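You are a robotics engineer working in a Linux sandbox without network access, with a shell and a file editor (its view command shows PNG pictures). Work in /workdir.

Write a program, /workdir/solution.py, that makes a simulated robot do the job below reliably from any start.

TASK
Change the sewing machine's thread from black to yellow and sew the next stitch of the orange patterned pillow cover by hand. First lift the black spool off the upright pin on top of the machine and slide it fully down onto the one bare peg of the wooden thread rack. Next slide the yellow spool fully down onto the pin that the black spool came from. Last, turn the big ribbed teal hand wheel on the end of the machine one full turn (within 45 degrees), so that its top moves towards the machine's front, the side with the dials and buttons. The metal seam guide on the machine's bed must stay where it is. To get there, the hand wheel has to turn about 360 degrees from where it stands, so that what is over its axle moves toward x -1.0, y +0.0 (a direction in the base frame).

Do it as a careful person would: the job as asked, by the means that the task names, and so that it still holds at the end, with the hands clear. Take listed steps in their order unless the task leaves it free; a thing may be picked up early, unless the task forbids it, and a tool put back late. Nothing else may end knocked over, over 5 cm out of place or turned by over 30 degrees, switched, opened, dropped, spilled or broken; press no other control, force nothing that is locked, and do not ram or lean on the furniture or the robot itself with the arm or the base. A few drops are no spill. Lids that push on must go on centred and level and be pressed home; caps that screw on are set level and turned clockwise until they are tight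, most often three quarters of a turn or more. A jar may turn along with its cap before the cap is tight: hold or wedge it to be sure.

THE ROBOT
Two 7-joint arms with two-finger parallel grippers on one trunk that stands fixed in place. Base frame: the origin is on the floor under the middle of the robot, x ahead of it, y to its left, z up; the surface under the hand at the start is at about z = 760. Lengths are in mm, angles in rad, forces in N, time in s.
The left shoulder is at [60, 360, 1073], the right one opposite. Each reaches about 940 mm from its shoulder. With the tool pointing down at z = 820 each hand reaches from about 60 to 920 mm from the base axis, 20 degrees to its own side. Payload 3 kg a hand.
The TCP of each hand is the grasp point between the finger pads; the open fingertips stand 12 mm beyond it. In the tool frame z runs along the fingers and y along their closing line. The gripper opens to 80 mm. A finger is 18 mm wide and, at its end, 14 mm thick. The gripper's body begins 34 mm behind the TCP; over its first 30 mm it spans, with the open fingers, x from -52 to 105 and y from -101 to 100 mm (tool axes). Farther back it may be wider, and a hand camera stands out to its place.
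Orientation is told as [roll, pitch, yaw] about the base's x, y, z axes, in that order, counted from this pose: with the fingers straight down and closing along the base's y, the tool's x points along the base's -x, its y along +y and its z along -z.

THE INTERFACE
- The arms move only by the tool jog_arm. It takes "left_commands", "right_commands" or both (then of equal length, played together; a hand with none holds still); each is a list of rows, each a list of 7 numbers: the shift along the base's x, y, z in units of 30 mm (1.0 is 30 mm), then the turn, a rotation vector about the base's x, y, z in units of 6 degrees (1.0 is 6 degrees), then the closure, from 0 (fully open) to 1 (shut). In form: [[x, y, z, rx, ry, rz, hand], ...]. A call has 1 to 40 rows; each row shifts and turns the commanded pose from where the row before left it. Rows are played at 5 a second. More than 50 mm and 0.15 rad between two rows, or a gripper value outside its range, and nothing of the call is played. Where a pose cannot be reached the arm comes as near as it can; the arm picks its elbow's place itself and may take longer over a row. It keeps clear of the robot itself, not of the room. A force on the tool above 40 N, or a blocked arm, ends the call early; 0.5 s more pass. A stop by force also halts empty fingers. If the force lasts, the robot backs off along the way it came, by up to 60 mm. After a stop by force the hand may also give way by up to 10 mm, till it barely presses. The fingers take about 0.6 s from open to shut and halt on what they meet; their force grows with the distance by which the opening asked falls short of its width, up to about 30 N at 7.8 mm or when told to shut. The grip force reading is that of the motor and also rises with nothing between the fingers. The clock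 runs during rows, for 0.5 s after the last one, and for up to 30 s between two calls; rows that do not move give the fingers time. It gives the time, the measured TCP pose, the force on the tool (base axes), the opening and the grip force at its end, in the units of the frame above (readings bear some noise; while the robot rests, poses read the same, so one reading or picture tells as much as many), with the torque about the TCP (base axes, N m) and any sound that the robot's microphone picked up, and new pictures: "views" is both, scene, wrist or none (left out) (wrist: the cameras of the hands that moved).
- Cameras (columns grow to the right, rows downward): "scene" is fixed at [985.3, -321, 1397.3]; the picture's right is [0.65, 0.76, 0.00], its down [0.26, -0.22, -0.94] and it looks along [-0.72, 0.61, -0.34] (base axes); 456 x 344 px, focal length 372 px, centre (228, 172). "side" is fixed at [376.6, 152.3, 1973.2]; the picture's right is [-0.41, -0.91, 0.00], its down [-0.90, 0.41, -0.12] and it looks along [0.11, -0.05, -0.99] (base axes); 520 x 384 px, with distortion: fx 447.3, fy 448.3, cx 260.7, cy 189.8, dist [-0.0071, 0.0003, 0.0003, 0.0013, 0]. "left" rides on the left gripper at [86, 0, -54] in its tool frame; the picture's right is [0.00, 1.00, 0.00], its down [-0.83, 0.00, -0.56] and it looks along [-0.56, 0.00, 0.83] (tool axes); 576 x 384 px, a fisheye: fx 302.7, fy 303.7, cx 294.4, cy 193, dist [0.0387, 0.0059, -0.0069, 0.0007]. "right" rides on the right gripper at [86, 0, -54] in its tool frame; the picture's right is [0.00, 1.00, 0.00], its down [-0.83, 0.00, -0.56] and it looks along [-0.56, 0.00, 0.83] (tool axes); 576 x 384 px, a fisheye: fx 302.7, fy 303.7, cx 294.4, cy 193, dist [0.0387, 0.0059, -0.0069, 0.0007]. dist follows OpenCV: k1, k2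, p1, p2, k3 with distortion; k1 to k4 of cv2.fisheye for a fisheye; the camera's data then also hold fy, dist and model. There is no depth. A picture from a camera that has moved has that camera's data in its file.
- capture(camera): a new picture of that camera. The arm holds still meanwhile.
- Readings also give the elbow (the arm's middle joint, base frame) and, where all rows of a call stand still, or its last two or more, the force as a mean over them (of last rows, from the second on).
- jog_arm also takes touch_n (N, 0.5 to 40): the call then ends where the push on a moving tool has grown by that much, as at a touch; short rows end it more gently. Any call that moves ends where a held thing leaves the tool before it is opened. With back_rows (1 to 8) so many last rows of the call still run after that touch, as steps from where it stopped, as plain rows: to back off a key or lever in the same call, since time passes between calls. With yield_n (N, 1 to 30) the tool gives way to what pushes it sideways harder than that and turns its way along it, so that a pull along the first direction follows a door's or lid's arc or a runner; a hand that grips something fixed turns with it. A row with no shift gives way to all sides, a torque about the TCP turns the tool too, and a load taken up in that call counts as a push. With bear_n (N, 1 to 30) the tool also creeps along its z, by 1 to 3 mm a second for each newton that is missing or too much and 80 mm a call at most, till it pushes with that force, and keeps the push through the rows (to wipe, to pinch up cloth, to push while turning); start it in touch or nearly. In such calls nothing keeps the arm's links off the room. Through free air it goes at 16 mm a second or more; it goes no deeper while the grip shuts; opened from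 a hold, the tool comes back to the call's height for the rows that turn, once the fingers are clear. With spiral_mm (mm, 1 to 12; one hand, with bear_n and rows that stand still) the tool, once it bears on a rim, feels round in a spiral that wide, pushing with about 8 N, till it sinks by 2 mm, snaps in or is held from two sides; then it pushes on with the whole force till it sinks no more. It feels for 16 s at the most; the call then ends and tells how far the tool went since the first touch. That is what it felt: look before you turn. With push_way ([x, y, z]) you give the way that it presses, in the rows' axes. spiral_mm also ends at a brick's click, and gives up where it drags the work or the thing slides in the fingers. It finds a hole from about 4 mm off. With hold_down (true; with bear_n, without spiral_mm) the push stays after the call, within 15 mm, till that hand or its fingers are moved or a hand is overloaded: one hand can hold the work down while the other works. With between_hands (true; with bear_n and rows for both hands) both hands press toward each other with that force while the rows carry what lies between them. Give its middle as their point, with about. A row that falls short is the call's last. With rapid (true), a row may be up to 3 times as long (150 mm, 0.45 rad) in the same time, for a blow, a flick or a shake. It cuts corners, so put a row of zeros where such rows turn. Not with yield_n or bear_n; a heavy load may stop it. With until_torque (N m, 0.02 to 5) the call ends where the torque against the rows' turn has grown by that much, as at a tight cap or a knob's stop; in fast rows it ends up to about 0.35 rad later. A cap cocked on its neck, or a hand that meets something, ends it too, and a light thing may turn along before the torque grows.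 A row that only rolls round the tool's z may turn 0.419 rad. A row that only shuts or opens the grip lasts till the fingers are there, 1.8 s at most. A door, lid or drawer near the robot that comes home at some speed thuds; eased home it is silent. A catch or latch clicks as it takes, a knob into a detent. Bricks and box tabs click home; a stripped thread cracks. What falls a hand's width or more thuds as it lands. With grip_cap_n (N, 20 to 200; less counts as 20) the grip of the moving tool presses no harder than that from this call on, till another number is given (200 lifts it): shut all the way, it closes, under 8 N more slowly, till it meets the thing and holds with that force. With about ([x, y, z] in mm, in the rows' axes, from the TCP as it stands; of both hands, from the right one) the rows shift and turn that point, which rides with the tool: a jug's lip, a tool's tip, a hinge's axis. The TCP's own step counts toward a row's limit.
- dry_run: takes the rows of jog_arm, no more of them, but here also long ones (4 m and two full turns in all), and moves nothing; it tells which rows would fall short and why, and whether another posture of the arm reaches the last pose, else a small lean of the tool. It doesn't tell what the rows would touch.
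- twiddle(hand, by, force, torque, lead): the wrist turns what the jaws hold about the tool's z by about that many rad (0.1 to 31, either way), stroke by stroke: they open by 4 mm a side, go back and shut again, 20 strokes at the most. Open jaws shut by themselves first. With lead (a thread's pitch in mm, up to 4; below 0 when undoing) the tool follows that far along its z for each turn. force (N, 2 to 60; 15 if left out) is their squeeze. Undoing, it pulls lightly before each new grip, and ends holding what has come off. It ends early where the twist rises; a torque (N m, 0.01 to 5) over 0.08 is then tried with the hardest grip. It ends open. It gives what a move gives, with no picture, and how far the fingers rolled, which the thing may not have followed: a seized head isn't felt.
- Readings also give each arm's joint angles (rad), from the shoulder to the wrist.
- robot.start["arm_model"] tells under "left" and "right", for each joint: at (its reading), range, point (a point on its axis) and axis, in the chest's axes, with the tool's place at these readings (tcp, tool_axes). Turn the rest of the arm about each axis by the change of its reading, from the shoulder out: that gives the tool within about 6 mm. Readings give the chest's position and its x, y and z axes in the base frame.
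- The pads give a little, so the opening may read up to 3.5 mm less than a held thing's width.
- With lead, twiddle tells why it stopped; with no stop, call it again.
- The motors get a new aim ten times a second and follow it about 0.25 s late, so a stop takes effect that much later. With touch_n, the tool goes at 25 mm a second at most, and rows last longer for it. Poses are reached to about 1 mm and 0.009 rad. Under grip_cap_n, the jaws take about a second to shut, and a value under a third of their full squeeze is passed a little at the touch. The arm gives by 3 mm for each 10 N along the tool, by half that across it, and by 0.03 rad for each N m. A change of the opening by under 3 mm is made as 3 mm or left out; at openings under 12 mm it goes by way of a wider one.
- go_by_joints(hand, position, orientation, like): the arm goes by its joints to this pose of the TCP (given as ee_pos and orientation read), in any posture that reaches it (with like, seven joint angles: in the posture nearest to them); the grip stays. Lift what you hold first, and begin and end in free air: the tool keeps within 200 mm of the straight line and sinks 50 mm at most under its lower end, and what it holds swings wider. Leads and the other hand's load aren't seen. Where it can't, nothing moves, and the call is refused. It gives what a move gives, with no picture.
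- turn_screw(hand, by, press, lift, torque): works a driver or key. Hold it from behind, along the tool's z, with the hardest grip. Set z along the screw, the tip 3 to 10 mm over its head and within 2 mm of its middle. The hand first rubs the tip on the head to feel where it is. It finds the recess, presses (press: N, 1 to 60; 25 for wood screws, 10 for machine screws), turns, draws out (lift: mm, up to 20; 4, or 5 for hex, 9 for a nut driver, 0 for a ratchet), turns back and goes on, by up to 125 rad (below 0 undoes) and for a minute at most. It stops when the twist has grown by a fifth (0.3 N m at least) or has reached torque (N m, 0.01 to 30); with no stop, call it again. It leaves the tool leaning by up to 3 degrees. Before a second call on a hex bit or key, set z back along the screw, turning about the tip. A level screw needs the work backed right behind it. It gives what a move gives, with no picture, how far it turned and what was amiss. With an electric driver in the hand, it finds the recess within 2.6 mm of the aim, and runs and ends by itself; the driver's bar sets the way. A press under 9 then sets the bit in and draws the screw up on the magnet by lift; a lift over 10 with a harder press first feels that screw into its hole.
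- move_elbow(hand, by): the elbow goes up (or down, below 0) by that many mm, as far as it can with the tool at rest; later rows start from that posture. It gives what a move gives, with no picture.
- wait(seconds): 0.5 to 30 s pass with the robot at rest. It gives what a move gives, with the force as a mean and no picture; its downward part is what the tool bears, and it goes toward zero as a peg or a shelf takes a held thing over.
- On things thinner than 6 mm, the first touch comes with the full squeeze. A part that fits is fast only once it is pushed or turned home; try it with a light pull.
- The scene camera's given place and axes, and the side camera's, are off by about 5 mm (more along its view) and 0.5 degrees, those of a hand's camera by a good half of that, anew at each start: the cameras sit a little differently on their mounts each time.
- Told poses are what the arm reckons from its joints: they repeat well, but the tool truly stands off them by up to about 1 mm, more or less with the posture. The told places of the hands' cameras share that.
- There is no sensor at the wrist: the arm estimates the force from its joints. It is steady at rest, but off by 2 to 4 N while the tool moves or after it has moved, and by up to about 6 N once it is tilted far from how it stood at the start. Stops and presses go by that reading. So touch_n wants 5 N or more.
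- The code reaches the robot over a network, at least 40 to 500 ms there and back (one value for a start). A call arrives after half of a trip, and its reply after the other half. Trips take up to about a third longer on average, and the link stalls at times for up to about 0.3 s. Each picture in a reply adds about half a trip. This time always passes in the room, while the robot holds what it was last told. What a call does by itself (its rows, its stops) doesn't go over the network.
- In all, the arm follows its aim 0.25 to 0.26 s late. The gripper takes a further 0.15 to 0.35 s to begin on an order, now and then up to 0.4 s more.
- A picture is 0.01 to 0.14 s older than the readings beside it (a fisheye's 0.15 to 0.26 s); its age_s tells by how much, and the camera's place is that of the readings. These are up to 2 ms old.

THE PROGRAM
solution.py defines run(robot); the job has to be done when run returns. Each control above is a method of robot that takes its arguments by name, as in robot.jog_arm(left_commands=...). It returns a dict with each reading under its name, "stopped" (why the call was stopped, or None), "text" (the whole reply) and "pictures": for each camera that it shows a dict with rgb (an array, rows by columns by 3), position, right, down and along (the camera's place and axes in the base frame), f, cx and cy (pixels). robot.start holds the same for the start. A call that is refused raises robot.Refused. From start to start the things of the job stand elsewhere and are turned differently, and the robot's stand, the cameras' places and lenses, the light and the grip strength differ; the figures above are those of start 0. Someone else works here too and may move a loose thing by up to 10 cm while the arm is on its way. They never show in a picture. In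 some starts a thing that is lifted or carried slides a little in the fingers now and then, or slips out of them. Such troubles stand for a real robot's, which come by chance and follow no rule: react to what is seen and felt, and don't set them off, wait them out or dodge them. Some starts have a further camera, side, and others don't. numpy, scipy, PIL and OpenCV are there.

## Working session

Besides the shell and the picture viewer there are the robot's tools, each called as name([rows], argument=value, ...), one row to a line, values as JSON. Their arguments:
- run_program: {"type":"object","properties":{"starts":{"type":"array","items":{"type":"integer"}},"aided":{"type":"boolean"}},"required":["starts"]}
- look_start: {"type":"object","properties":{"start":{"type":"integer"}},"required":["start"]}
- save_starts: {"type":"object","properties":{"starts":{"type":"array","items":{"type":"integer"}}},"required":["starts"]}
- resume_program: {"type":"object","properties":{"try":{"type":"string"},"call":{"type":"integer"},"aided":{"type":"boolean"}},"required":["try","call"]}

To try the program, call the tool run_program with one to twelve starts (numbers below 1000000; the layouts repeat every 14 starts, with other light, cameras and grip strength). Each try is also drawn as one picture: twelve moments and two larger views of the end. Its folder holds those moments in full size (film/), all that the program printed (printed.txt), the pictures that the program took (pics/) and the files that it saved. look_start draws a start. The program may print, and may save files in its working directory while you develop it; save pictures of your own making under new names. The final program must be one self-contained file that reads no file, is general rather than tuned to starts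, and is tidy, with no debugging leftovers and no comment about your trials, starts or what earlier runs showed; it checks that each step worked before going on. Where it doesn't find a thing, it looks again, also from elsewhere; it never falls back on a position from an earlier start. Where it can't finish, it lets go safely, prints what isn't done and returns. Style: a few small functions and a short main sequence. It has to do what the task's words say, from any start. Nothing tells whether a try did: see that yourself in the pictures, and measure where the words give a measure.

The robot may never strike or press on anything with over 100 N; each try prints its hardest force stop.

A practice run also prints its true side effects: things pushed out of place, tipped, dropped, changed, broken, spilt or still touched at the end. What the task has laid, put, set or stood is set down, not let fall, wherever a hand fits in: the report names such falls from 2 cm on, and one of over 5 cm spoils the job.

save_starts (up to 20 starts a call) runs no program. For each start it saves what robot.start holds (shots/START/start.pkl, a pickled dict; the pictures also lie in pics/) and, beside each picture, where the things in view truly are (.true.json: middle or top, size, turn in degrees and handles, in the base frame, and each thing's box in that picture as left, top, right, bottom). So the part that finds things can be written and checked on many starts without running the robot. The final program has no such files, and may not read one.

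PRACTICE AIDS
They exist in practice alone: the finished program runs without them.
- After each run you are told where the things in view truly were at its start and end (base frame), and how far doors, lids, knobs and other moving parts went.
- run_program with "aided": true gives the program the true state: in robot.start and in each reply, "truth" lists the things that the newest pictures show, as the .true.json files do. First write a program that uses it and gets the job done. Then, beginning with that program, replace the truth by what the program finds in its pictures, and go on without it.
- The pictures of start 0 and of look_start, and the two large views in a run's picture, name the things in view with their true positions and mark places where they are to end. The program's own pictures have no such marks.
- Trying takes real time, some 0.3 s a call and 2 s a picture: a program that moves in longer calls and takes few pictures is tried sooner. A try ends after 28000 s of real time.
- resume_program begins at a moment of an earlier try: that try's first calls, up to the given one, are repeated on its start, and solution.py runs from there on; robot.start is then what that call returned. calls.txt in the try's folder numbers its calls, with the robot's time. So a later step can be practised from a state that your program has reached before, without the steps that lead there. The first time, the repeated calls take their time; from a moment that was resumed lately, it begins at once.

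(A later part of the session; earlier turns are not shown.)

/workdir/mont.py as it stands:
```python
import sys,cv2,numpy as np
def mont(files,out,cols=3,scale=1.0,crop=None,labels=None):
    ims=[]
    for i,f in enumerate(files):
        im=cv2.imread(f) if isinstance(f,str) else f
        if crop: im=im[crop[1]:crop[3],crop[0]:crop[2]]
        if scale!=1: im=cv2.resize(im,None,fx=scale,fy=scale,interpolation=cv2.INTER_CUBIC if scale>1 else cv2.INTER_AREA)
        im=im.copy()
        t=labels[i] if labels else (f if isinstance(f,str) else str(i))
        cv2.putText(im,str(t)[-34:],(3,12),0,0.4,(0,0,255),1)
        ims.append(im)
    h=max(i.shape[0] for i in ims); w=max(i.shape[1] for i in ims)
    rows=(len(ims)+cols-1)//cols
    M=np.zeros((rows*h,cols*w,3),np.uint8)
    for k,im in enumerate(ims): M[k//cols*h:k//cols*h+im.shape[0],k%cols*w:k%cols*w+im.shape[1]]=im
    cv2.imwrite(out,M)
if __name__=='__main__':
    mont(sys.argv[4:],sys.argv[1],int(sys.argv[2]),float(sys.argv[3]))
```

```bash
cd /workdir; cat > base_dev.py <<'E'
import numpy as np, cv2, pickle
from scipy.spatial.transform import Rotation as Rot
DOWN = np.diag([-1., 1., -1.])
CAM=np.array([86,0,-54.]); ALONG=np.array([-0.5616,0,0.8274])
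def rz(a): return Rot.from_rotvec([0,0,np.radians(a)]).as_matrix()
def ry(a): return Rot.from_rotvec([0,np.radians(a),0]).as_matrix()
def rx(a): return Rot.from_rotvec([np.radians(a),0,0]).as_matrix()
TXT=open('out.txt','w')
def say(*a): print(*a,file=TXT,flush=True)
class Arm:
    def __init__(s, robot, side):
        s.robot, s.side, s.r, s.c = robot, side, robot.start, 0.0
        s.cp,s.cR=s.p,s.R
    def __getitem__(s,k): return np.array(s.r[s.side+'_'+k])
    @property
    def p(s): return s['ee_pos']
    @property
    def R(s): return Rot.from_euler('xyz', s['orientation']).as_matrix() @ DOWN
    def jog(s, rows, **kw):
        s.r = s.robot.jog_arm(**{s.side+'_commands': [list(map(float,r)) for r in rows]}, **kw)
        if s.r['stopped']: s.cp,s.cR=s.p,s.R
        return s.r
    def move(s,p,R=None,step=35,turn=0.13,tag=None,still=0,**kw):
        R=s.cR if R is None else R
        d = np.array(p)-s.cp
        w = Rot.from_matrix(R@s.cR.T).as_rotvec()
        n = max(1,int(np.ceil(max(np.linalg.norm(d)/step, np.linalg.norm(w)/turn))))
        rows=[[*(d/n/30), *(np.degrees(w)/n/6), s.c]]*n+[[0]*6+[s.c]]*(4 if tag else still)
        s.cp,s.cR=np.array(p,float),R
        while rows:
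            if tag and len(rows)<=40: kw['views']='wrist'
            s.jog(rows[:40],**kw); rows=rows[40:]
        s.show(tag or 'move',np.round(s.p-p,1))
        if tag: LOG.append(dict(tag=tag,pic=s.r['pictures'][s.side],p=s.p,R=s.R,truth=s.r.get('truth'),w=s['grip_width']))
    def look(s,target,dist,R,tag):
        s.move(np.array(target)-R@(CAM+ALONG*dist),R,tag=tag)
    def grip(s,w,**kw):
        s.c=1-w/80
        s.jog([[0]*6+[s.c]]*3,**kw); s.show('grip')
    def show(s,*a):
        say(*a,'t',s.r['clock'],'p',s.p,'F',s['force'],'M',s['moment'],'w',s['grip_width'],s['finger_force'],(s.r['stopped'] or '')[:130])
    def truth(s,name,key,pick=lambda v:True):
        for T in (s.r.get('truth') or [], s.robot.start['truth']):
            for t in T:
                if name in t['name'] and pick(t[key]): return np.array(t[key])
LOG=[]
def save(): pickle.dump(LOG,open('log.pkl','wb'))
E
cat base_dev.py > solution.py; cat >> solution.py <<'E'
def peck(L,aim,ztouch):
    L.move([*aim,ztouch+9],step=10)
    for dz in (7,5,3,1.5):
        L.move([*(L.cp[:2]+0.6*(aim-L.p[:2])),ztouch+dz],still=1)
    L.move([*L.cp[:2],ztouch-4],step=1.5,still=2)
    return L.p[2]-L.cp[2]<1.6
def insert(L,top,base,hang,tag):
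    for k,dy in enumerate((-35,35,0)):
        L.move(top+[0,dy,hang+30],DOWN,tag=f'{tag}_v{k}')
    for k,o in enumerate([(0,0),(1,0),(-1,0),(0,1),(0,-1),(1,1),(-1,1),(1,-1),(-1,-1),(2,0),(-2,0)]):
        if peck(L,top[:2]+o,top[2]+hang):
            say('IN',tag,o); break
        L.move(L.cp+[0,0,8],tag=f'{tag}_miss{k}')
    else: return False
    L.move([*L.cp[:2],base+hang+8],step=5,tag=tag+'_half')
    L.move([*L.cp[:2],base+hang-3],step=2,tag=tag+'_seat')
    L.move(L.cp+[0,0,2]); L.grip(40); L.move(L.cp+[0,0,90],DOWN,step=20,tag=tag+'_done')
    return True
def run(robot):
    L=Arm(robot,'left'); Rr=Arm(robot,'right')
    pin=L.truth('spool pin','top'); peg=L.truth('peg','top'); wh=L.truth('hand wheel','centre')
    try:
        Rr.move([400,-400,1250],DOWN)
        L.move([480,280,1330],DOWN,tag='survey2')
        L.move([310,150,1230],DOWN,tag='survey1')
        c=L.truth('peg','top')+[24,0,56]
        for k,(d,R) in enumerate([(280,DOWN),(190,rz(55)@DOWN),(190,ry(25)@DOWN),(190,rz(-55)@DOWN),(220,rz(-110)@ry(15)@DOWN),(190,DOWN)]):
            L.look(c,d,R,f'cal{k}')
        L.move([L.cp[0],L.cp[1],1200])
        for k,dy in enumerate((-35,35,0)):
            L.move(pin+[0,dy,110],DOWN,tag=f'black{k}')
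        L.grip(45)
        L.move(pin+[0,0,36],DOWN,step=15,tag='black_open')
        L.grip(0); L.move(L.cp,tag='black_shut')
        L.move(pin+[0,0,125],DOWN,step=10,tag='black_lift')
        L.move([peg[0],peg[1],1180],DOWN,tag='black_carry')
        peg=L.truth('peg','top')
        L.move(peg+[0,0,170],DOWN,tag='black_rack')
        peg=L.truth('peg','top')
        if L['grip_width']>10 and not insert(L,peg+[0,0,42],peg[2],36,'peg'): return
        L.grip(45)
        yp=lambda v: v[2]<795
        L.move([L.cp[0],L.cp[1],1000])
        yel=L.truth('thread spool','centre',yp)
        L.move([yel[0]-30,yel[1],1000],DOWN,tag='yel_far')
        for k,dy in enumerate((-35,35,0)):
            yel=L.truth('thread spool','centre',yp)
            L.move([yel[0],yel[1]+dy,880],DOWN,tag=f'yel{k}')
        yel=L.truth('thread spool','centre',yp)
        L.move([yel[0],yel[1],800],DOWN,step=15,tag='yel_open'); L.grip(0); L.move(L.cp,tag='yel_shut')
        L.move([yel[0],yel[1],900],DOWN,step=10,tag='yel_lift')
        L.move([yel[0],yel[1],1180],DOWN,tag='yel_up')
        if L['grip_width']>10:
            if not insert(L,pin+[0,0,48],pin[2],40,'pin'): return
        L.move([400,450,1300],DOWN,tag='survey3')
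        W=rx(90)@DOWN
        Rr.move(wh+[-50,-250,120],W,tag='w250'); say(Rr['joint angles'],Rr['elbow'])
        for k,a in enumerate((-90,0,90)):
            Rr.move(wh+[0,-90,0],ry(a)@W,tag=f'w90_{k}'); say(Rr['joint angles'],Rr['elbow'])
        Rr.move(wh+[0,-3,0],step=8,tag='w_open'); Rr.grip(0)
        for a in (45,0,-45,-90): Rr.move(Rr.cp,ry(a)@W,turn=0.15)
        Rr.grip(80); Rr.move(wh+[0,-90,0],tag='w_after'); say(Rr['joint angles'])
    finally:
        save()
E
```

```text
(no output)
```

run_program(starts=[1,2,4,7], aided=true)

```text
start 1: the program ran to its end; ended at 140 s after 58 calls; force stops 0; side effects: none; picture: runs/006_start1/film.png
truly, at the start (base frame, mm): thread spool middle [722.0, 272.0, 1082.0], turned -90.0 degrees; middle front peg of the thread rack top [406.0, 0.0, 773.0], turned -90.0 degrees; thread spool middle [531.0, 200.0, 788.0], turned -24.0 degrees; spool pin top [722.0, 272.0, 1054.0], turned -90.0 degrees; hand wheel middle [708.0, 140.0, 1006.0], turned to 0.0 degrees (shut 0.0, open 360.0); magnetic seam guide middle [708.0, 426.0, 846.0], turned -90.0 degrees; carrying handle middle [735.0, 365.0, 1060.0], turned to -0.0 degrees (shut 0.0, open 90.0); winder spindle middle [692.0, 204.0, 1062.0], turned to -0.0 degrees (shut 0.0, open 360.0); thread tension dial middle [651.0, 495.0, 1008.0], turned to 0.0 degrees (shut -80.0, open 80.0); speed slider middle [654.0, 352.0, 982.0], slid to 0.0 (shut 0.0, open 48.0); stitch pattern dial middle [651.0, 210.0, 1008.0], turned to -60.0 degrees (shut -60.0, open 60.0); reverse button middle [658.0, 396.0, 981.0], slid to -0.0 (shut 0.0, open 4.0); sew button middle [658.0, 426.0, 981.0], slid to -0.0 (shut 0.0, open 4.0)
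truly, at the end (base frame, mm): thread spool middle [407.0, -1.0, 802.0], turned -90.0 degrees; middle front peg of the thread rack top [407.0, -1.0, 773.0], turned -90.0 degrees; thread spool middle [551.0, 145.0, 770.0], turned -123.0 degrees; spool pin top [722.0, 272.0, 1054.0], turned -90.0 degrees; hand wheel middle [708.0, 140.0, 1006.0], turned to 180.6 degrees (shut 0.0, open 360.0); magnetic seam guide middle [708.0, 426.0, 846.0], turned -90.0 degrees; winder spindle middle [692.0, 204.0, 1062.0], turned to 0.0 degrees (shut 0.0, open 360.0); stitch pattern dial middle [651.0, 210.0, 1008.0], turned to -60.0 degrees (shut -60.0, open 60.0); power switch middle [691.0, 150.0, 865.0], turned to 12.0 degrees (shut -12.0, open 12.0); stitch length dial middle [652.0, 210.0, 916.0], turned to -30.0 degrees (shut -90.0, open 90.0); empty bobbin middle [705.0, 22.0, 769.0], turned -90.0 degrees; bobbin middle [735.0, 22.0, 769.0], turned 30.0 degrees; bobbin middle [705.0, -8.0, 769.0], turned -50.0 degrees; empty bobbin middle [735.0, -8.0, 769.0], turned 70.0 degrees; bobbin middle [705.0, -38.0, 769.0], turned -10.0 degrees; bobbin tray middle [720.0, -20.0, 766.0], turned -90.0 degrees
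truly, parts that move: hand wheel turns from 0 (shut) to 360 (open) degrees: 0 at the start, 0 to 180.6 on the way, 180.6 at the end; carrying handle turns from 0 (shut) to 90 (open) degrees: -0 at the start, -0 to -0 on the way, -0 at the end; winder spindle turns from 0 (shut) to 360 (open) degrees: -0 at the start, -0 to -0 on the way, 0 at the end; thread tension dial turns from -80 (shut) to 80 (open) degrees: 0 at the start, 0 to 0 on the way, 0 at the end; speed slider slides from 0 (shut) to 48 (open) mm: 0 at the start, 0 to 0 on the way, 0 at the end; stitch pattern dial turns from -60 (shut) to 60 (open) degrees: -60 at the start, -60 to -60 on the way, -60 at the end; reverse button slides from 0 (shut) to 4 (open) mm: -0 at the start, -0 to -0 on the way, -0 at the end; sew button slides from 0 (shut) to 4 (open) mm: -0 at the start, -0 to -0 on the way, -0 at the end

start 2: the program ran to its end; ended at 184 s after 72 calls; force stops 0; side effects: none; picture: runs/006_start2/film.png
truly, at the start (base frame, mm): thread spool middle [672.0, 222.0, 1082.0], turned -90.0 degrees; middle front peg of the thread rack top [356.0, -50.0, 773.0], turned -90.0 degrees; thread spool middle [481.0, 174.0, 788.0], turned -49.0 degrees; spool pin top [672.0, 222.0, 1054.0], turned -90.0 degrees; hand wheel middle [658.0, 90.0, 1006.0], turned to 0.0 degrees (shut 0.0, open 360.0); magnetic seam guide middle [658.0, 376.0, 846.0], turned -90.0 degrees; winder spindle middle [642.0, 154.0, 1062.0], turned to -0.0 degrees (shut 0.0, open 360.0); carrying handle middle [685.0, 315.0, 1060.0], turned to -0.0 degrees (shut 0.0, open 90.0); stitch pattern dial middle [601.0, 160.0, 1008.0], turned to -60.0 degrees (shut -60.0, open 60.0); speed slider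 middle [604.0, 302.0, 982.0], slid to 0.0 (shut 0.0, open 48.0); reverse button middle [608.0, 346.0, 981.0], slid to -0.0 (shut 0.0, open 4.0); sew button middle [608.0, 376.0, 981.0], slid to -0.0 (shut 0.0, open 4.0); thread tension dial middle [601.0, 445.0, 1008.0], turned to 0.0 degrees (shut -80.0, open 80.0); stitch length dial middle [602.0, 160.0, 916.0], turned to -30.0 degrees (shut -90.0, open 90.0); presser foot lever middle [719.0, 410.0, 957.0], turned to -0.0 degrees (shut 0.0, open 70.0); sewing machine middle [633.0, 289.0, 931.0], turned -90.0 degrees
truly, at the end (base frame, mm): thread spool middle [356.0, -50.0, 802.0], turned -90.0 degrees; middle front peg of the thread rack top [356.0, -50.0, 773.0], turned -90.0 degrees; thread spool middle [672.0, 223.0, 1082.0], turned -49.0 degrees; spool pin top [672.0, 222.0, 1054.0], turned -90.0 degrees; hand wheel middle [658.0, 90.0, 1006.0], turned to 181.2 degrees (shut 0.0, open 360.0); magnetic seam guide middle [658.0, 376.0, 846.0], turned -90.0 degrees; winder spindle middle [642.0, 154.0, 1062.0], turned to -0.0 degrees (shut 0.0, open 360.0); stitch pattern dial middle [601.0, 160.0, 1008.0], turned to -60.0 degrees (shut -60.0, open 60.0); power switch middle [641.0, 100.0, 865.0], turned to 12.0 degrees (shut -12.0, open 12.0); stitch length dial middle [602.0, 160.0, 916.0], turned to -30.0 degrees (shut -90.0, open 90.0); empty bobbin middle [655.0, -28.0, 769.0], turned -90.0 degrees; bobbin middle [685.0, -28.0, 769.0], turned 30.0 degrees; bobbin middle [655.0, -58.0, 769.0], turned -50.0 degrees; empty bobbin middle [685.0, -58.0, 769.0], turned 70.0 degrees; bobbin middle [655.0, -88.0, 769.0], turned -10.0 degrees; bobbin tray middle [670.0, -70.0, 766.0], turned -90.0 degrees
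truly, parts that move: hand wheel turns from 0 (shut) to 360 (open) degrees: 0 at the start, 0 to 181.2 on the way, 181.2 at the end; winder spindle turns from 0 (shut) to 360 (open) degrees: -0 at the start, -0 to -0 on the way, -0 at the end; carrying handle turns from 0 (shut) to 90 (open) degrees: -0 at the start, -0 to -0 on the way, -0 at the end; stitch pattern dial turns from -60 (shut) to 60 (open) degrees: -60 at the start, -60 to -60 on the way, -60 at the end; speed slider slides from 0 (shut) to 48 (open) mm: 0 at the start, 0 to 0 on the way, 0 at the end; reverse button slides from 0 (shut) to 4 (open) mm: -0 at the start, -0 to -0 on the way, -0 at the end; sew button slides from 0 (shut) to 4 (open) mm: -0 at the start, -0 to -0 on the way, -0 at the end; thread tension dial turns from -80 (shut) to 80 (open) degrees: 0 at the start, 0 to 0 on the way, 0 at the end

start 4: the program ran to its end; ended at 123 s after 44 calls; force stops 0; side effects: none; picture: runs/006_start4/film.png
truly, at the start (base frame, mm): thread spool middle [672.0, 272.0, 1082.0], turned -90.0 degrees; middle front peg of the thread rack top [356.0, 0.0, 773.0], turned -90.0 degrees; thread spool middle [464.0, 312.0, 788.0], turned -54.0 degrees; spool pin top [672.0, 272.0, 1054.0], turned -90.0 degrees; hand wheel middle [658.0, 140.0, 1006.0], turned to 0.0 degrees (shut 0.0, open 360.0); magnetic seam guide middle [658.0, 426.0, 846.0], turned -90.0 degrees; carrying handle middle [685.0, 365.0, 1060.0], turned to -0.0 degrees (shut 0.0, open 90.0); winder spindle middle [642.0, 204.0, 1062.0], turned to -0.0 degrees (shut 0.0, open 360.0); speed slider middle [604.0, 352.0, 982.0], slid to 0.0 (shut 0.0, open 48.0); reverse button middle [608.0, 396.0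, 981.0], slid to -0.0 (shut 0.0, open 4.0); thread tension dial middle [601.0, 495.0, 1008.0], turned to 0.0 degrees (shut -80.0, open 80.0); stitch pattern dial middle [601.0, 210.0, 1008.0], turned to -60.0 degrees (shut -60.0, open 60.0); sew button middle [608.0, 426.0, 981.0], slid to -0.0 (shut 0.0, open 4.0); stitch length dial middle [602.0, 210.0, 916.0], turned to -30.0 degrees (shut -90.0, open 90.0)
truly, at the end (base frame, mm): thread spool middle [486.0, 50.0, 770.0], turned -111.0 degrees; middle front peg of the thread rack top [356.0, 0.0, 773.0], turned -90.0 degrees; thread spool middle [464.0, 312.0, 788.0], turned -54.0 degrees; spool pin top [672.0, 272.0, 1054.0], turned -90.0 degrees; hand wheel middle [658.0, 140.0, 1006.0], turned to 180.8 degrees (shut 0.0, open 360.0); magnetic seam guide middle [658.0, 426.0, 846.0], turned -90.0 degrees; winder spindle middle [642.0, 204.0, 1062.0], turned to -0.0 degrees (shut 0.0, open 360.0); stitch pattern dial middle [601.0, 210.0, 1008.0], turned to -60.0 degrees (shut -60.0, open 60.0); power switch middle [641.0, 150.0, 865.0], turned to 12.0 degrees (shut -12.0, open 12.0); stitch length dial middle [602.0, 210.0, 916.0], turned to -30.0 degrees (shut -90.0, open 90.0); empty bobbin middle [655.0, 22.0, 769.0], turned -90.0 degrees; bobbin middle [685.0, 22.0, 769.0], turned 30.0 degrees; bobbin middle [655.0, -8.0, 769.0], turned -50.0 degrees; empty bobbin middle [685.0, -8.0, 769.0], turned 70.0 degrees; bobbin middle [655.0, -38.0, 769.0], turned -10.0 degrees; bobbin tray middle [670.0, -20.0, 766.0], turned -90.0 degrees
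truly, parts that move: hand wheel turns from 0 (shut) to 360 (open) degrees: 0 at the start, 0 to 180.8 on the way, 180.8 at the end; carrying handle turns from 0 (shut) to 90 (open) degrees: -0 at the start, -0 to -0 on the way, -0 at the end; winder spindle turns from 0 (shut) to 360 (open) degrees: -0 at the start, -0 to -0 on the way, -0 at the end; speed slider slides from 0 (shut) to 48 (open) mm: 0 at the start, 0 to 0 on the way, 0 at the end; reverse button slides from 0 (shut) to 4 (open) mm: -0 at the start, -0 to -0 on the way, -0 at the end; thread tension dial turns from -80 (shut) to 80 (open) degrees: 0 at the start, 0 to 0 on the way, 0 at the end; stitch pattern dial turns from -60 (shut) to 60 (open) degrees: -60 at the start, -60 to -60 on the way, -60 at the end; sew button slides from 0 (shut) to 4 (open) mm: -0 at the start, -0 to -0 on the way, -0 at the end

start 7: the program ran to its end; ended at 183 s after 72 calls; force stops 0; side effects: none; picture: runs/006_start7/film.png
truly, at the start (base frame, mm): thread spool middle [672.0, 222.0, 1082.0], turned -90.0 degrees; middle front peg of the thread rack top [356.0, -50.0, 773.0], turned -90.0 degrees; thread spool middle [490.0, 248.0, 788.0], turned 156.0 degrees; spool pin top [672.0, 222.0, 1054.0], turned -90.0 degrees; hand wheel middle [658.0, 90.0, 1006.0], turned to 0.0 degrees (shut 0.0, open 360.0); magnetic seam guide middle [658.0, 376.0, 846.0], turned -90.0 degrees; thread tension dial middle [601.0, 445.0, 1008.0], turned to 0.0 degrees (shut -80.0, open 80.0); carrying handle middle [685.0, 315.0, 1060.0], turned to -0.0 degrees (shut 0.0, open 90.0); sew button middle [608.0, 376.0, 981.0], slid to -0.0 (shut 0.0, open 4.0); reverse button middle [608.0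, 346.0, 981.0], slid to -0.0 (shut 0.0, open 4.0); speed slider middle [604.0, 302.0, 982.0], slid to 0.0 (shut 0.0, open 48.0); winder spindle middle [642.0, 154.0, 1062.0], turned to -0.0 degrees (shut 0.0, open 360.0); stitch pattern dial middle [601.0, 160.0, 1008.0], turned to -60.0 degrees (shut -60.0, open 60.0); presser foot lever middle [719.0, 410.0, 957.0], turned to -0.0 degrees (shut 0.0, open 70.0)
truly, at the end (base frame, mm): thread spool middle [356.0, -51.0, 802.0], turned -90.0 degrees; middle front peg of the thread rack top [356.0, -51.0, 773.0], turned -90.0 degrees; thread spool middle [672.0, 222.0, 1082.0], turned 158.0 degrees; spool pin top [672.0, 222.0, 1054.0], turned -90.0 degrees; hand wheel middle [658.0, 90.0, 1006.0], turned to 180.7 degrees (shut 0.0, open 360.0); magnetic seam guide middle [658.0, 376.0, 846.0], turned -90.0 degrees; winder spindle middle [642.0, 154.0, 1062.0], turned to -0.0 degrees (shut 0.0, open 360.0); stitch pattern dial middle [601.0, 160.0, 1008.0], turned to -60.0 degrees (shut -60.0, open 60.0); power switch middle [641.0, 100.0, 865.0], turned to 12.0 degrees (shut -12.0, open 12.0); stitch length dial middle [602.0, 160.0, 916.0], turned to -30.0 degrees (shut -90.0, open 90.0); empty bobbin middle [655.0, -28.0, 769.0], turned -90.0 degrees; bobbin middle [685.0, -28.0, 769.0], turned 30.0 degrees; bobbin middle [655.0, -58.0, 769.0], turned -50.0 degrees; empty bobbin middle [685.0, -58.0, 769.0], turned 70.0 degrees; bobbin middle [655.0, -88.0, 769.0], turned -10.0 degrees; bobbin tray middle [670.0, -70.0, 766.0], turned -90.0 degrees
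truly, parts that move: hand wheel turns from 0 (shut) to 360 (open) degrees: 0 at the start, 0 to 180.7 on the way, 180.7 at the end; thread tension dial turns from -80 (shut) to 80 (open) degrees: 0 at the start, 0 to 0 on the way, -0 at the end; carrying handle turns from 0 (shut) to 90 (open) degrees: -0 at the start, -0 to -0 on the way, -0 at the end; sew button slides from 0 (shut) to 4 (open) mm: -0 at the start, -0 to -0 on the way, -0 at the end; reverse button slides from 0 (shut) to 4 (open) mm: -0 at the start, -0 to -0 on the way, -0 at the end; speed slider slides from 0 (shut) to 48 (open) mm: 0 at the start, 0 to 0 on the way, 0 at the end; winder spindle turns from 0 (shut) to 360 (open) degrees: -0 at the start, -0 to -0 on the way, -0 at the end; stitch pattern dial turns from -60 (shut) to 60 (open) degrees: -60 at the start, -60 to -60 on the way, -60 at the end
```

```bash
cd /workdir; for s in 1 4; do echo == $s; grep -n -A16 black_open runs/006_start$s/out.txt | cut -c1-170 | head -6;  done; echo; grep -A6 yel_open runs/006_start1/out.txt | cut -c1-200; echo == 2; grep -E "IN|miss|seat|half|lift|shut|up|carry" runs/006_start{2,7}/out.txt -h| cut -c1-150; tail -18 runs/006_start2/out.txt | cut -c1-150
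```

```text
== 1
15:black_open [-0.5  0.3  0.5] t 42.2 p [ 721.5  272.3 1090.5] F [-2.1 -0.6  0.9] M [ 0.24 -0.24  0.2 ] w 44.9 0.1 
16-grip t 43.9 p [ 721.5  272.2 1090.5] F [-2.  -0.9  1. ] M [ 0.21 -0.26  0.12] w 21.5 24.4 
17-black_shut [-0.5  0.2  0.5] t 45.5 p [ 721.5  272.2 1090.5] F [-2.  -0.8  0.9] M [ 0.2  -0.26  0.11] w 21.5 24.5 
18-black_lift [-0.9  0.   0.4] t 48.8 p [ 721.1  272.  1179.4] F [-1.4 -1.7  0.1] M [ 0.25 -0.25  0.32] w 21.5 24.1 
19-black_carry [-0.1  0.3  0.7] t 52.8 p [4.0590e+02 3.0000e-01 1.1807e+03] F [-1.8 -0.5 -0.1] M [ 0.22 -0.17  0.19] w 21.5 23.9 
20-black_rack [-0.7 -0.4  0.9] t 55.7 p [ 4.053e+02 -4.000e-01  9.439e+02] F [-0.4 -2.2  0.2] M [ 0.43 -0.1   0.36] w 21.5 23.5 
== 4
15:black_open [-0.8 -0.1  0.3] t 44.1 p [ 671.2  271.9 1090.3] F [-1.2  0.  -1.3] M [-0.04  0.07  0.01] w 44.9 0.1 
16-grip t 46.0 p [ 671.2  271.9 1090.3] F [-1.2 -0.1 -1.4] M [-0.02  0.08  0.  ] w 21.4 43.1 
17-black_shut [-0.8 -0.1  0.3] t 47.7 p [ 671.2  271.9 1090.3] F [-1.2 -0.1 -1.3] M [-0.02  0.07  0.  ] w 21.4 42.7 
18-black_lift [-1.2 -0.3  0.9] t 51.2 p [ 670.8  271.7 1179.9] F [-0.5  0.1  0.3] M [-0.03  0.16  0.04] w 21.4 43.0 
19-black_carry [49.2 42.8 -0.1] t 54.0 p [ 405.2   42.8 1179.9] F [ 0.6  0.4 -0.1] M [-0.03  0.27  0.01] w 0.0 24.4 stopped in row 11 (left hand): the held thing left the
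20-black_rack [ 0.6  0.1 -0.1] t 57.3 p [3.566e+02 1.000e-01 9.429e+02] F [-0.3  0.4  0.5] M [-0.1   0.2   0.14] w 0.0 24.4 

yel_open [ 0.1 -0.1  1.2] t 93.8 p [531.1 199.9 801.2] F [-2.1 -2.3  0.9] M [0.51 0.   0.35] w 45.5 0.0 
grip t 95.5 p [531.1 199.9 801. ] F [-2.4 -1.3  1.2] M [ 0.25 -0.18  0.05] w 20.0 23.9 
yel_shut [ 0.1 -0.1  1. ] t 97.2 p [531.1 199.9 801. ] F [-2.4 -1.3  1.2] M [ 0.25 -0.18  0.05] w 20.0 23.9 
yel_lift [-0.5 -0.6 -3.1] t 99.7 p [530.5 199.4 896.9] F [-2.8 -1.5 -0.1] M [ 0.2  -0.4   0.09] w 0.0 18.8 stopped in row 10 (left hand): the held thing left the tool; the commanded pose is now the me
yel_up [0.6 0.4 0.5] t 103.0 p [ 531.6  200.4 1180.5] F [-1.6 -2.8  1.3] M [ 0.4  -0.25 -0.05] w 0.0 19.3 
survey3 [0.2 0.9 0.2] t 106.3 p [ 400.2  450.9 1300.2] F [-2.2 -1.6  1.8] M [ 0.23  0.01 -0.03] w 0.0 18.9 
w250 [-1.1 -0.2  0.1] t 110.5 p [ 656.9 -110.2 1126.1] F [-0.3 -2.4  2.3] M [-0.33 -0.03 -0.18] w 80.0 0.1 
== 2
black_shut [-0.4  0.5  0.5] t 49.4 p [ 671.6  222.5 1090.5] F [ 1.1 -2.   0.7] M [ 0.32  0.14 -0.02] w 21.4 42.1 
black_lift [-0.1  0.2  0.8] t 53.0 p [ 671.9  222.2 1179.8] F [-1.8  0.1  0.9] M [-0.07 -0.16  0.  ] w 21.4 41.5 
black_carry [-0.4  0.3  1.2] t 57.2 p [ 355.6  -49.7 1181.2] F [ 1.6 -1.7  1.2] M [ 0.25  0.34 -0.11] w 21.4 41.9 
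IN peg (0, 0)
peg_half [0.3 0.5 0.6] t 78.1 p [356.1 -49.7 817.6] F [-0.3 -0.2  1.7] M [ 0.23 -0.01 -0.09] w 21.4 41.5 
peg_seat [-0.1 -0.3  4.1] t 81.2 p [355.7 -50.5 810.1] F [-0.3  0.5 11.4] M [ 0.39  0.03 -0.02] w 21.4 41.7 
yel_shut [ 0.2 -0.3  1.2] t 106.8 p [481.2 173.7 801.2] F [-2.2  2.3  1.4] M [-0.17 -0.14  0.08] w 21.2 42.5 
yel_lift [ 0.2 -0.7  1.1] t 110.6 p [481.2 173.3 901.1] F [ 0.  -0.1  0.3] M [ 0.13 -0.01 -0.18] w 21.2 41.7 
yel_up [-0.1 -0.4  0.6] t 114.0 p [ 480.9  173.6 1180.6] F [-0.3  1.1  1. ] M [ 0.02 -0.06 -0.02] w 21.2 41.9 
IN pin (0, 0)
pin_half [-0.  -0.6  0.8] t 132.8 p [ 672.1  221.9 1102.8] F [-0.5  1.   1.4] M [0.05 0.06 0.13] w 21.2 41.8 
pin_seat [ 0.5 -0.4  4.2] t 135.8 p [ 672.6  222.1 1095.2] F [-0.6  0.1  6.8] M [0.22 0.18 0.06] w 21.2 42.2 
black_shut [-0.1  0.8  0.6] t 49.4 p [ 671.9  222.8 1090.6] F [-1.6 -0.4 -1.4] M [-0.12 -0.03 -0.04] w 21.4 33.2 
black_lift [0.2 1.3 0.7] t 53.0 p [ 672.2  223.3 1179.7] F [-0.8 -0.2 -1.2] M [ 0.02 -0.01 -0.01] w 21.4 32.7 
black_carry [0.5 0.  0.5] t 57.1 p [ 356.5  -50.  1180.5] F [-1.8  0.5 -1.3] M [-0.05 -0.1  -0.02] w 21.4 33.0 
IN peg (0, 0)
peg_half [0.3 0.3 0.3] t 77.6 p [356.2 -50.1 817.3] F [-1.5  0.7 -0.6] M [-0.26 -0.12  0.14] w 21.4 32.8 
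peg_seat [ 0.4 -0.3  4.8] t 80.5 p [356.3 -50.7 810.8] F [-2.1  4.  11.2] M [-0.12  0.07  0.14] w 21.4 32.9 
yel_shut [ 0.1 -0.5  0.8] t 106.4 p [490.1 247.5 800.8] F [-1.  -0.3 -0.3] M [-0.09  0.02  0.25] w 19.8 33.0 
yel_lift [ 0.2 -0.3  0.7] t 110.1 p [490.2 247.7 900.7] F [-1.   0.7 -1.1] M [-0.24 -0.09 -0.06] w 19.8 33.8 
yel_up [ 0.  -0.2  0.9] t 113.4 p [ 490.   247.8 1180.9] F [-2.6 -0.1 -0.7] M [-0.12 -0.22  0.08] w 19.8 33.4 
IN pin (0, 0)
pin_half [-0.  -0.1  0.9] t 131.9 p [ 672.   222.4 1102.9] F [-0.9 -0.2 -0.2] M [-0.08 -0.05  0.27] w 19.8 33.1 
pin_seat [-0.3 -0.7  3.6] t 134.8 p [ 671.7  221.8 1094.6] F [-2.   0.5  3.6] M [-0.2   0.    0.23] w 19.8 33.2 
survey3 [ 0.  -0.2  0.7] t 145.4 p [ 400.   449.8 1300.7] F [-0.4 -1.2  0.9] M [0.15 0.   0.13] w 40.3 0.2 
w250 [ 0.1 -0.2  0.8] t 149.8 p [ 608.1 -160.2 1126.8] F [ 0.5  0.1 -2.6] M [ 0.25 -0.04 -0.03] w 79.9 0.1 
[ 0.7    0.23  -0.763  2.11   1.663  1.709 -0.705] [ 196.2 -320.  1367. ]
w90_0 [-1.1 -0.1  1.5] t 154.2 p [ 6.5690e+02 -1.0000e-01  1.0075e+03] F [ 0.5 -0.2 -1.8] M [ 0.22 -0.14  0.  ] w 79.9 0.1 
[ 0.801  0.653 -0.623  1.85   2.018  1.635 -2.335] [ 265.  -217.9 1283.9]
w90_1 [-0.7  0.   1.2] t 158.6 p [ 657.3    0.  1007.2] F [ 1.2  0.  -2. ] M [ 0.12 -0.03 -0.04] w 79.9 0.1 
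[ 0.716  0.621 -0.518  1.847  1.974  1.588 -0.789] [ 270.1 -231.9 1288. ]
w90_2 [-0.7  0.4  0.9] t 162.9 p [6.5730e+02 4.0000e-01 1.0069e+03] F [ 0.1 -0.5 -2.8] M [ 0.25  0.16 -0.1 ] w 79.9 0.0 
[ 0.621  0.6   -0.407  1.838  1.923  1.548  0.771] [ 274.9 -247.  1291. ]
w_open [-0.7  0.2  1.1] t 166.9 p [ 657.3   87.2 1007.1] F [ 0.5 -0.4 -2.9] M [ 0.26 -0.2  -0.09] w 79.9 0.0 
grip t 169.4 p [ 658.2   87.3 1007.2] F [ 4.8  2.2 -1.6] M [ 0.12 -0.21 -0.17] w 69.8 42.4 
move [-0.3  0.3  1. ] t 171.4 p [ 657.7   87.3 1007. ] F [ 2.3  0.  -2.4] M [ 0.1  -0.1   0.02] w 69.8 42.4 
move [-0.8  0.4  0.7] t 173.4 p [ 657.2   87.4 1006.7] F [ 1.2 -0.1 -2.2] M [ 0.06 -0.11  0.05] w 69.8 42.4 
move [-0.3  0.4  0. ] t 176.2 p [ 657.7   87.4 1006. ] F [ 2.6  2.2 -2.9] M [ 0.11 -0.18 -0.32] w 69.8 41.8 
move [ 0.2  0.2 -0.1] t 178.2 p [ 658.2   87.2 1005.9] F [ 5.8  1.9 -3.3] M [0.19 0.07 0.06] w 69.8 41.8 
grip t 181.4 p [ 658.1   87.2 1004.9] F [ 0.9  0.7 -3.1] M [ 0.32 -0.16  0.  ] w 79.9 0.0 
w_after [-1.3  0.3  0.9] t 183.6 p [6.5670e+02 3.0000e-01 1.0069e+03] F [ 1.5  1.  -3.1] M [ 0.44 -0.05 -0.04] w 79.9 0.0 
[ 0.864  0.681 -0.7    1.857  2.063  1.672 -2.33 ]
```

```bash
cd /workdir; python3 - <<'E'
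import pickle
from mont import mont
def get(run,tags):
    L={l['tag']:l for l in pickle.load(open(f'runs/{run}/log.pkl','rb'))}
    return [(run[4:]+' '+t,L[t]['pic']['rgb'][...,::-1]) for t in tags]
I=get('006_start4',['survey1','cal1','cal2','cal4','black_rack','survey3'])+get('006_start1',['peg_v0','yel_up','survey3'])+get('006_start7',['peg_v1','pin_v0','yel0','w250','w90_0','w_after'])
mont([i for _,i in I],'view/a.png',3,1,labels=[t for t,_ in I])
E
```

```text
(no output)
```

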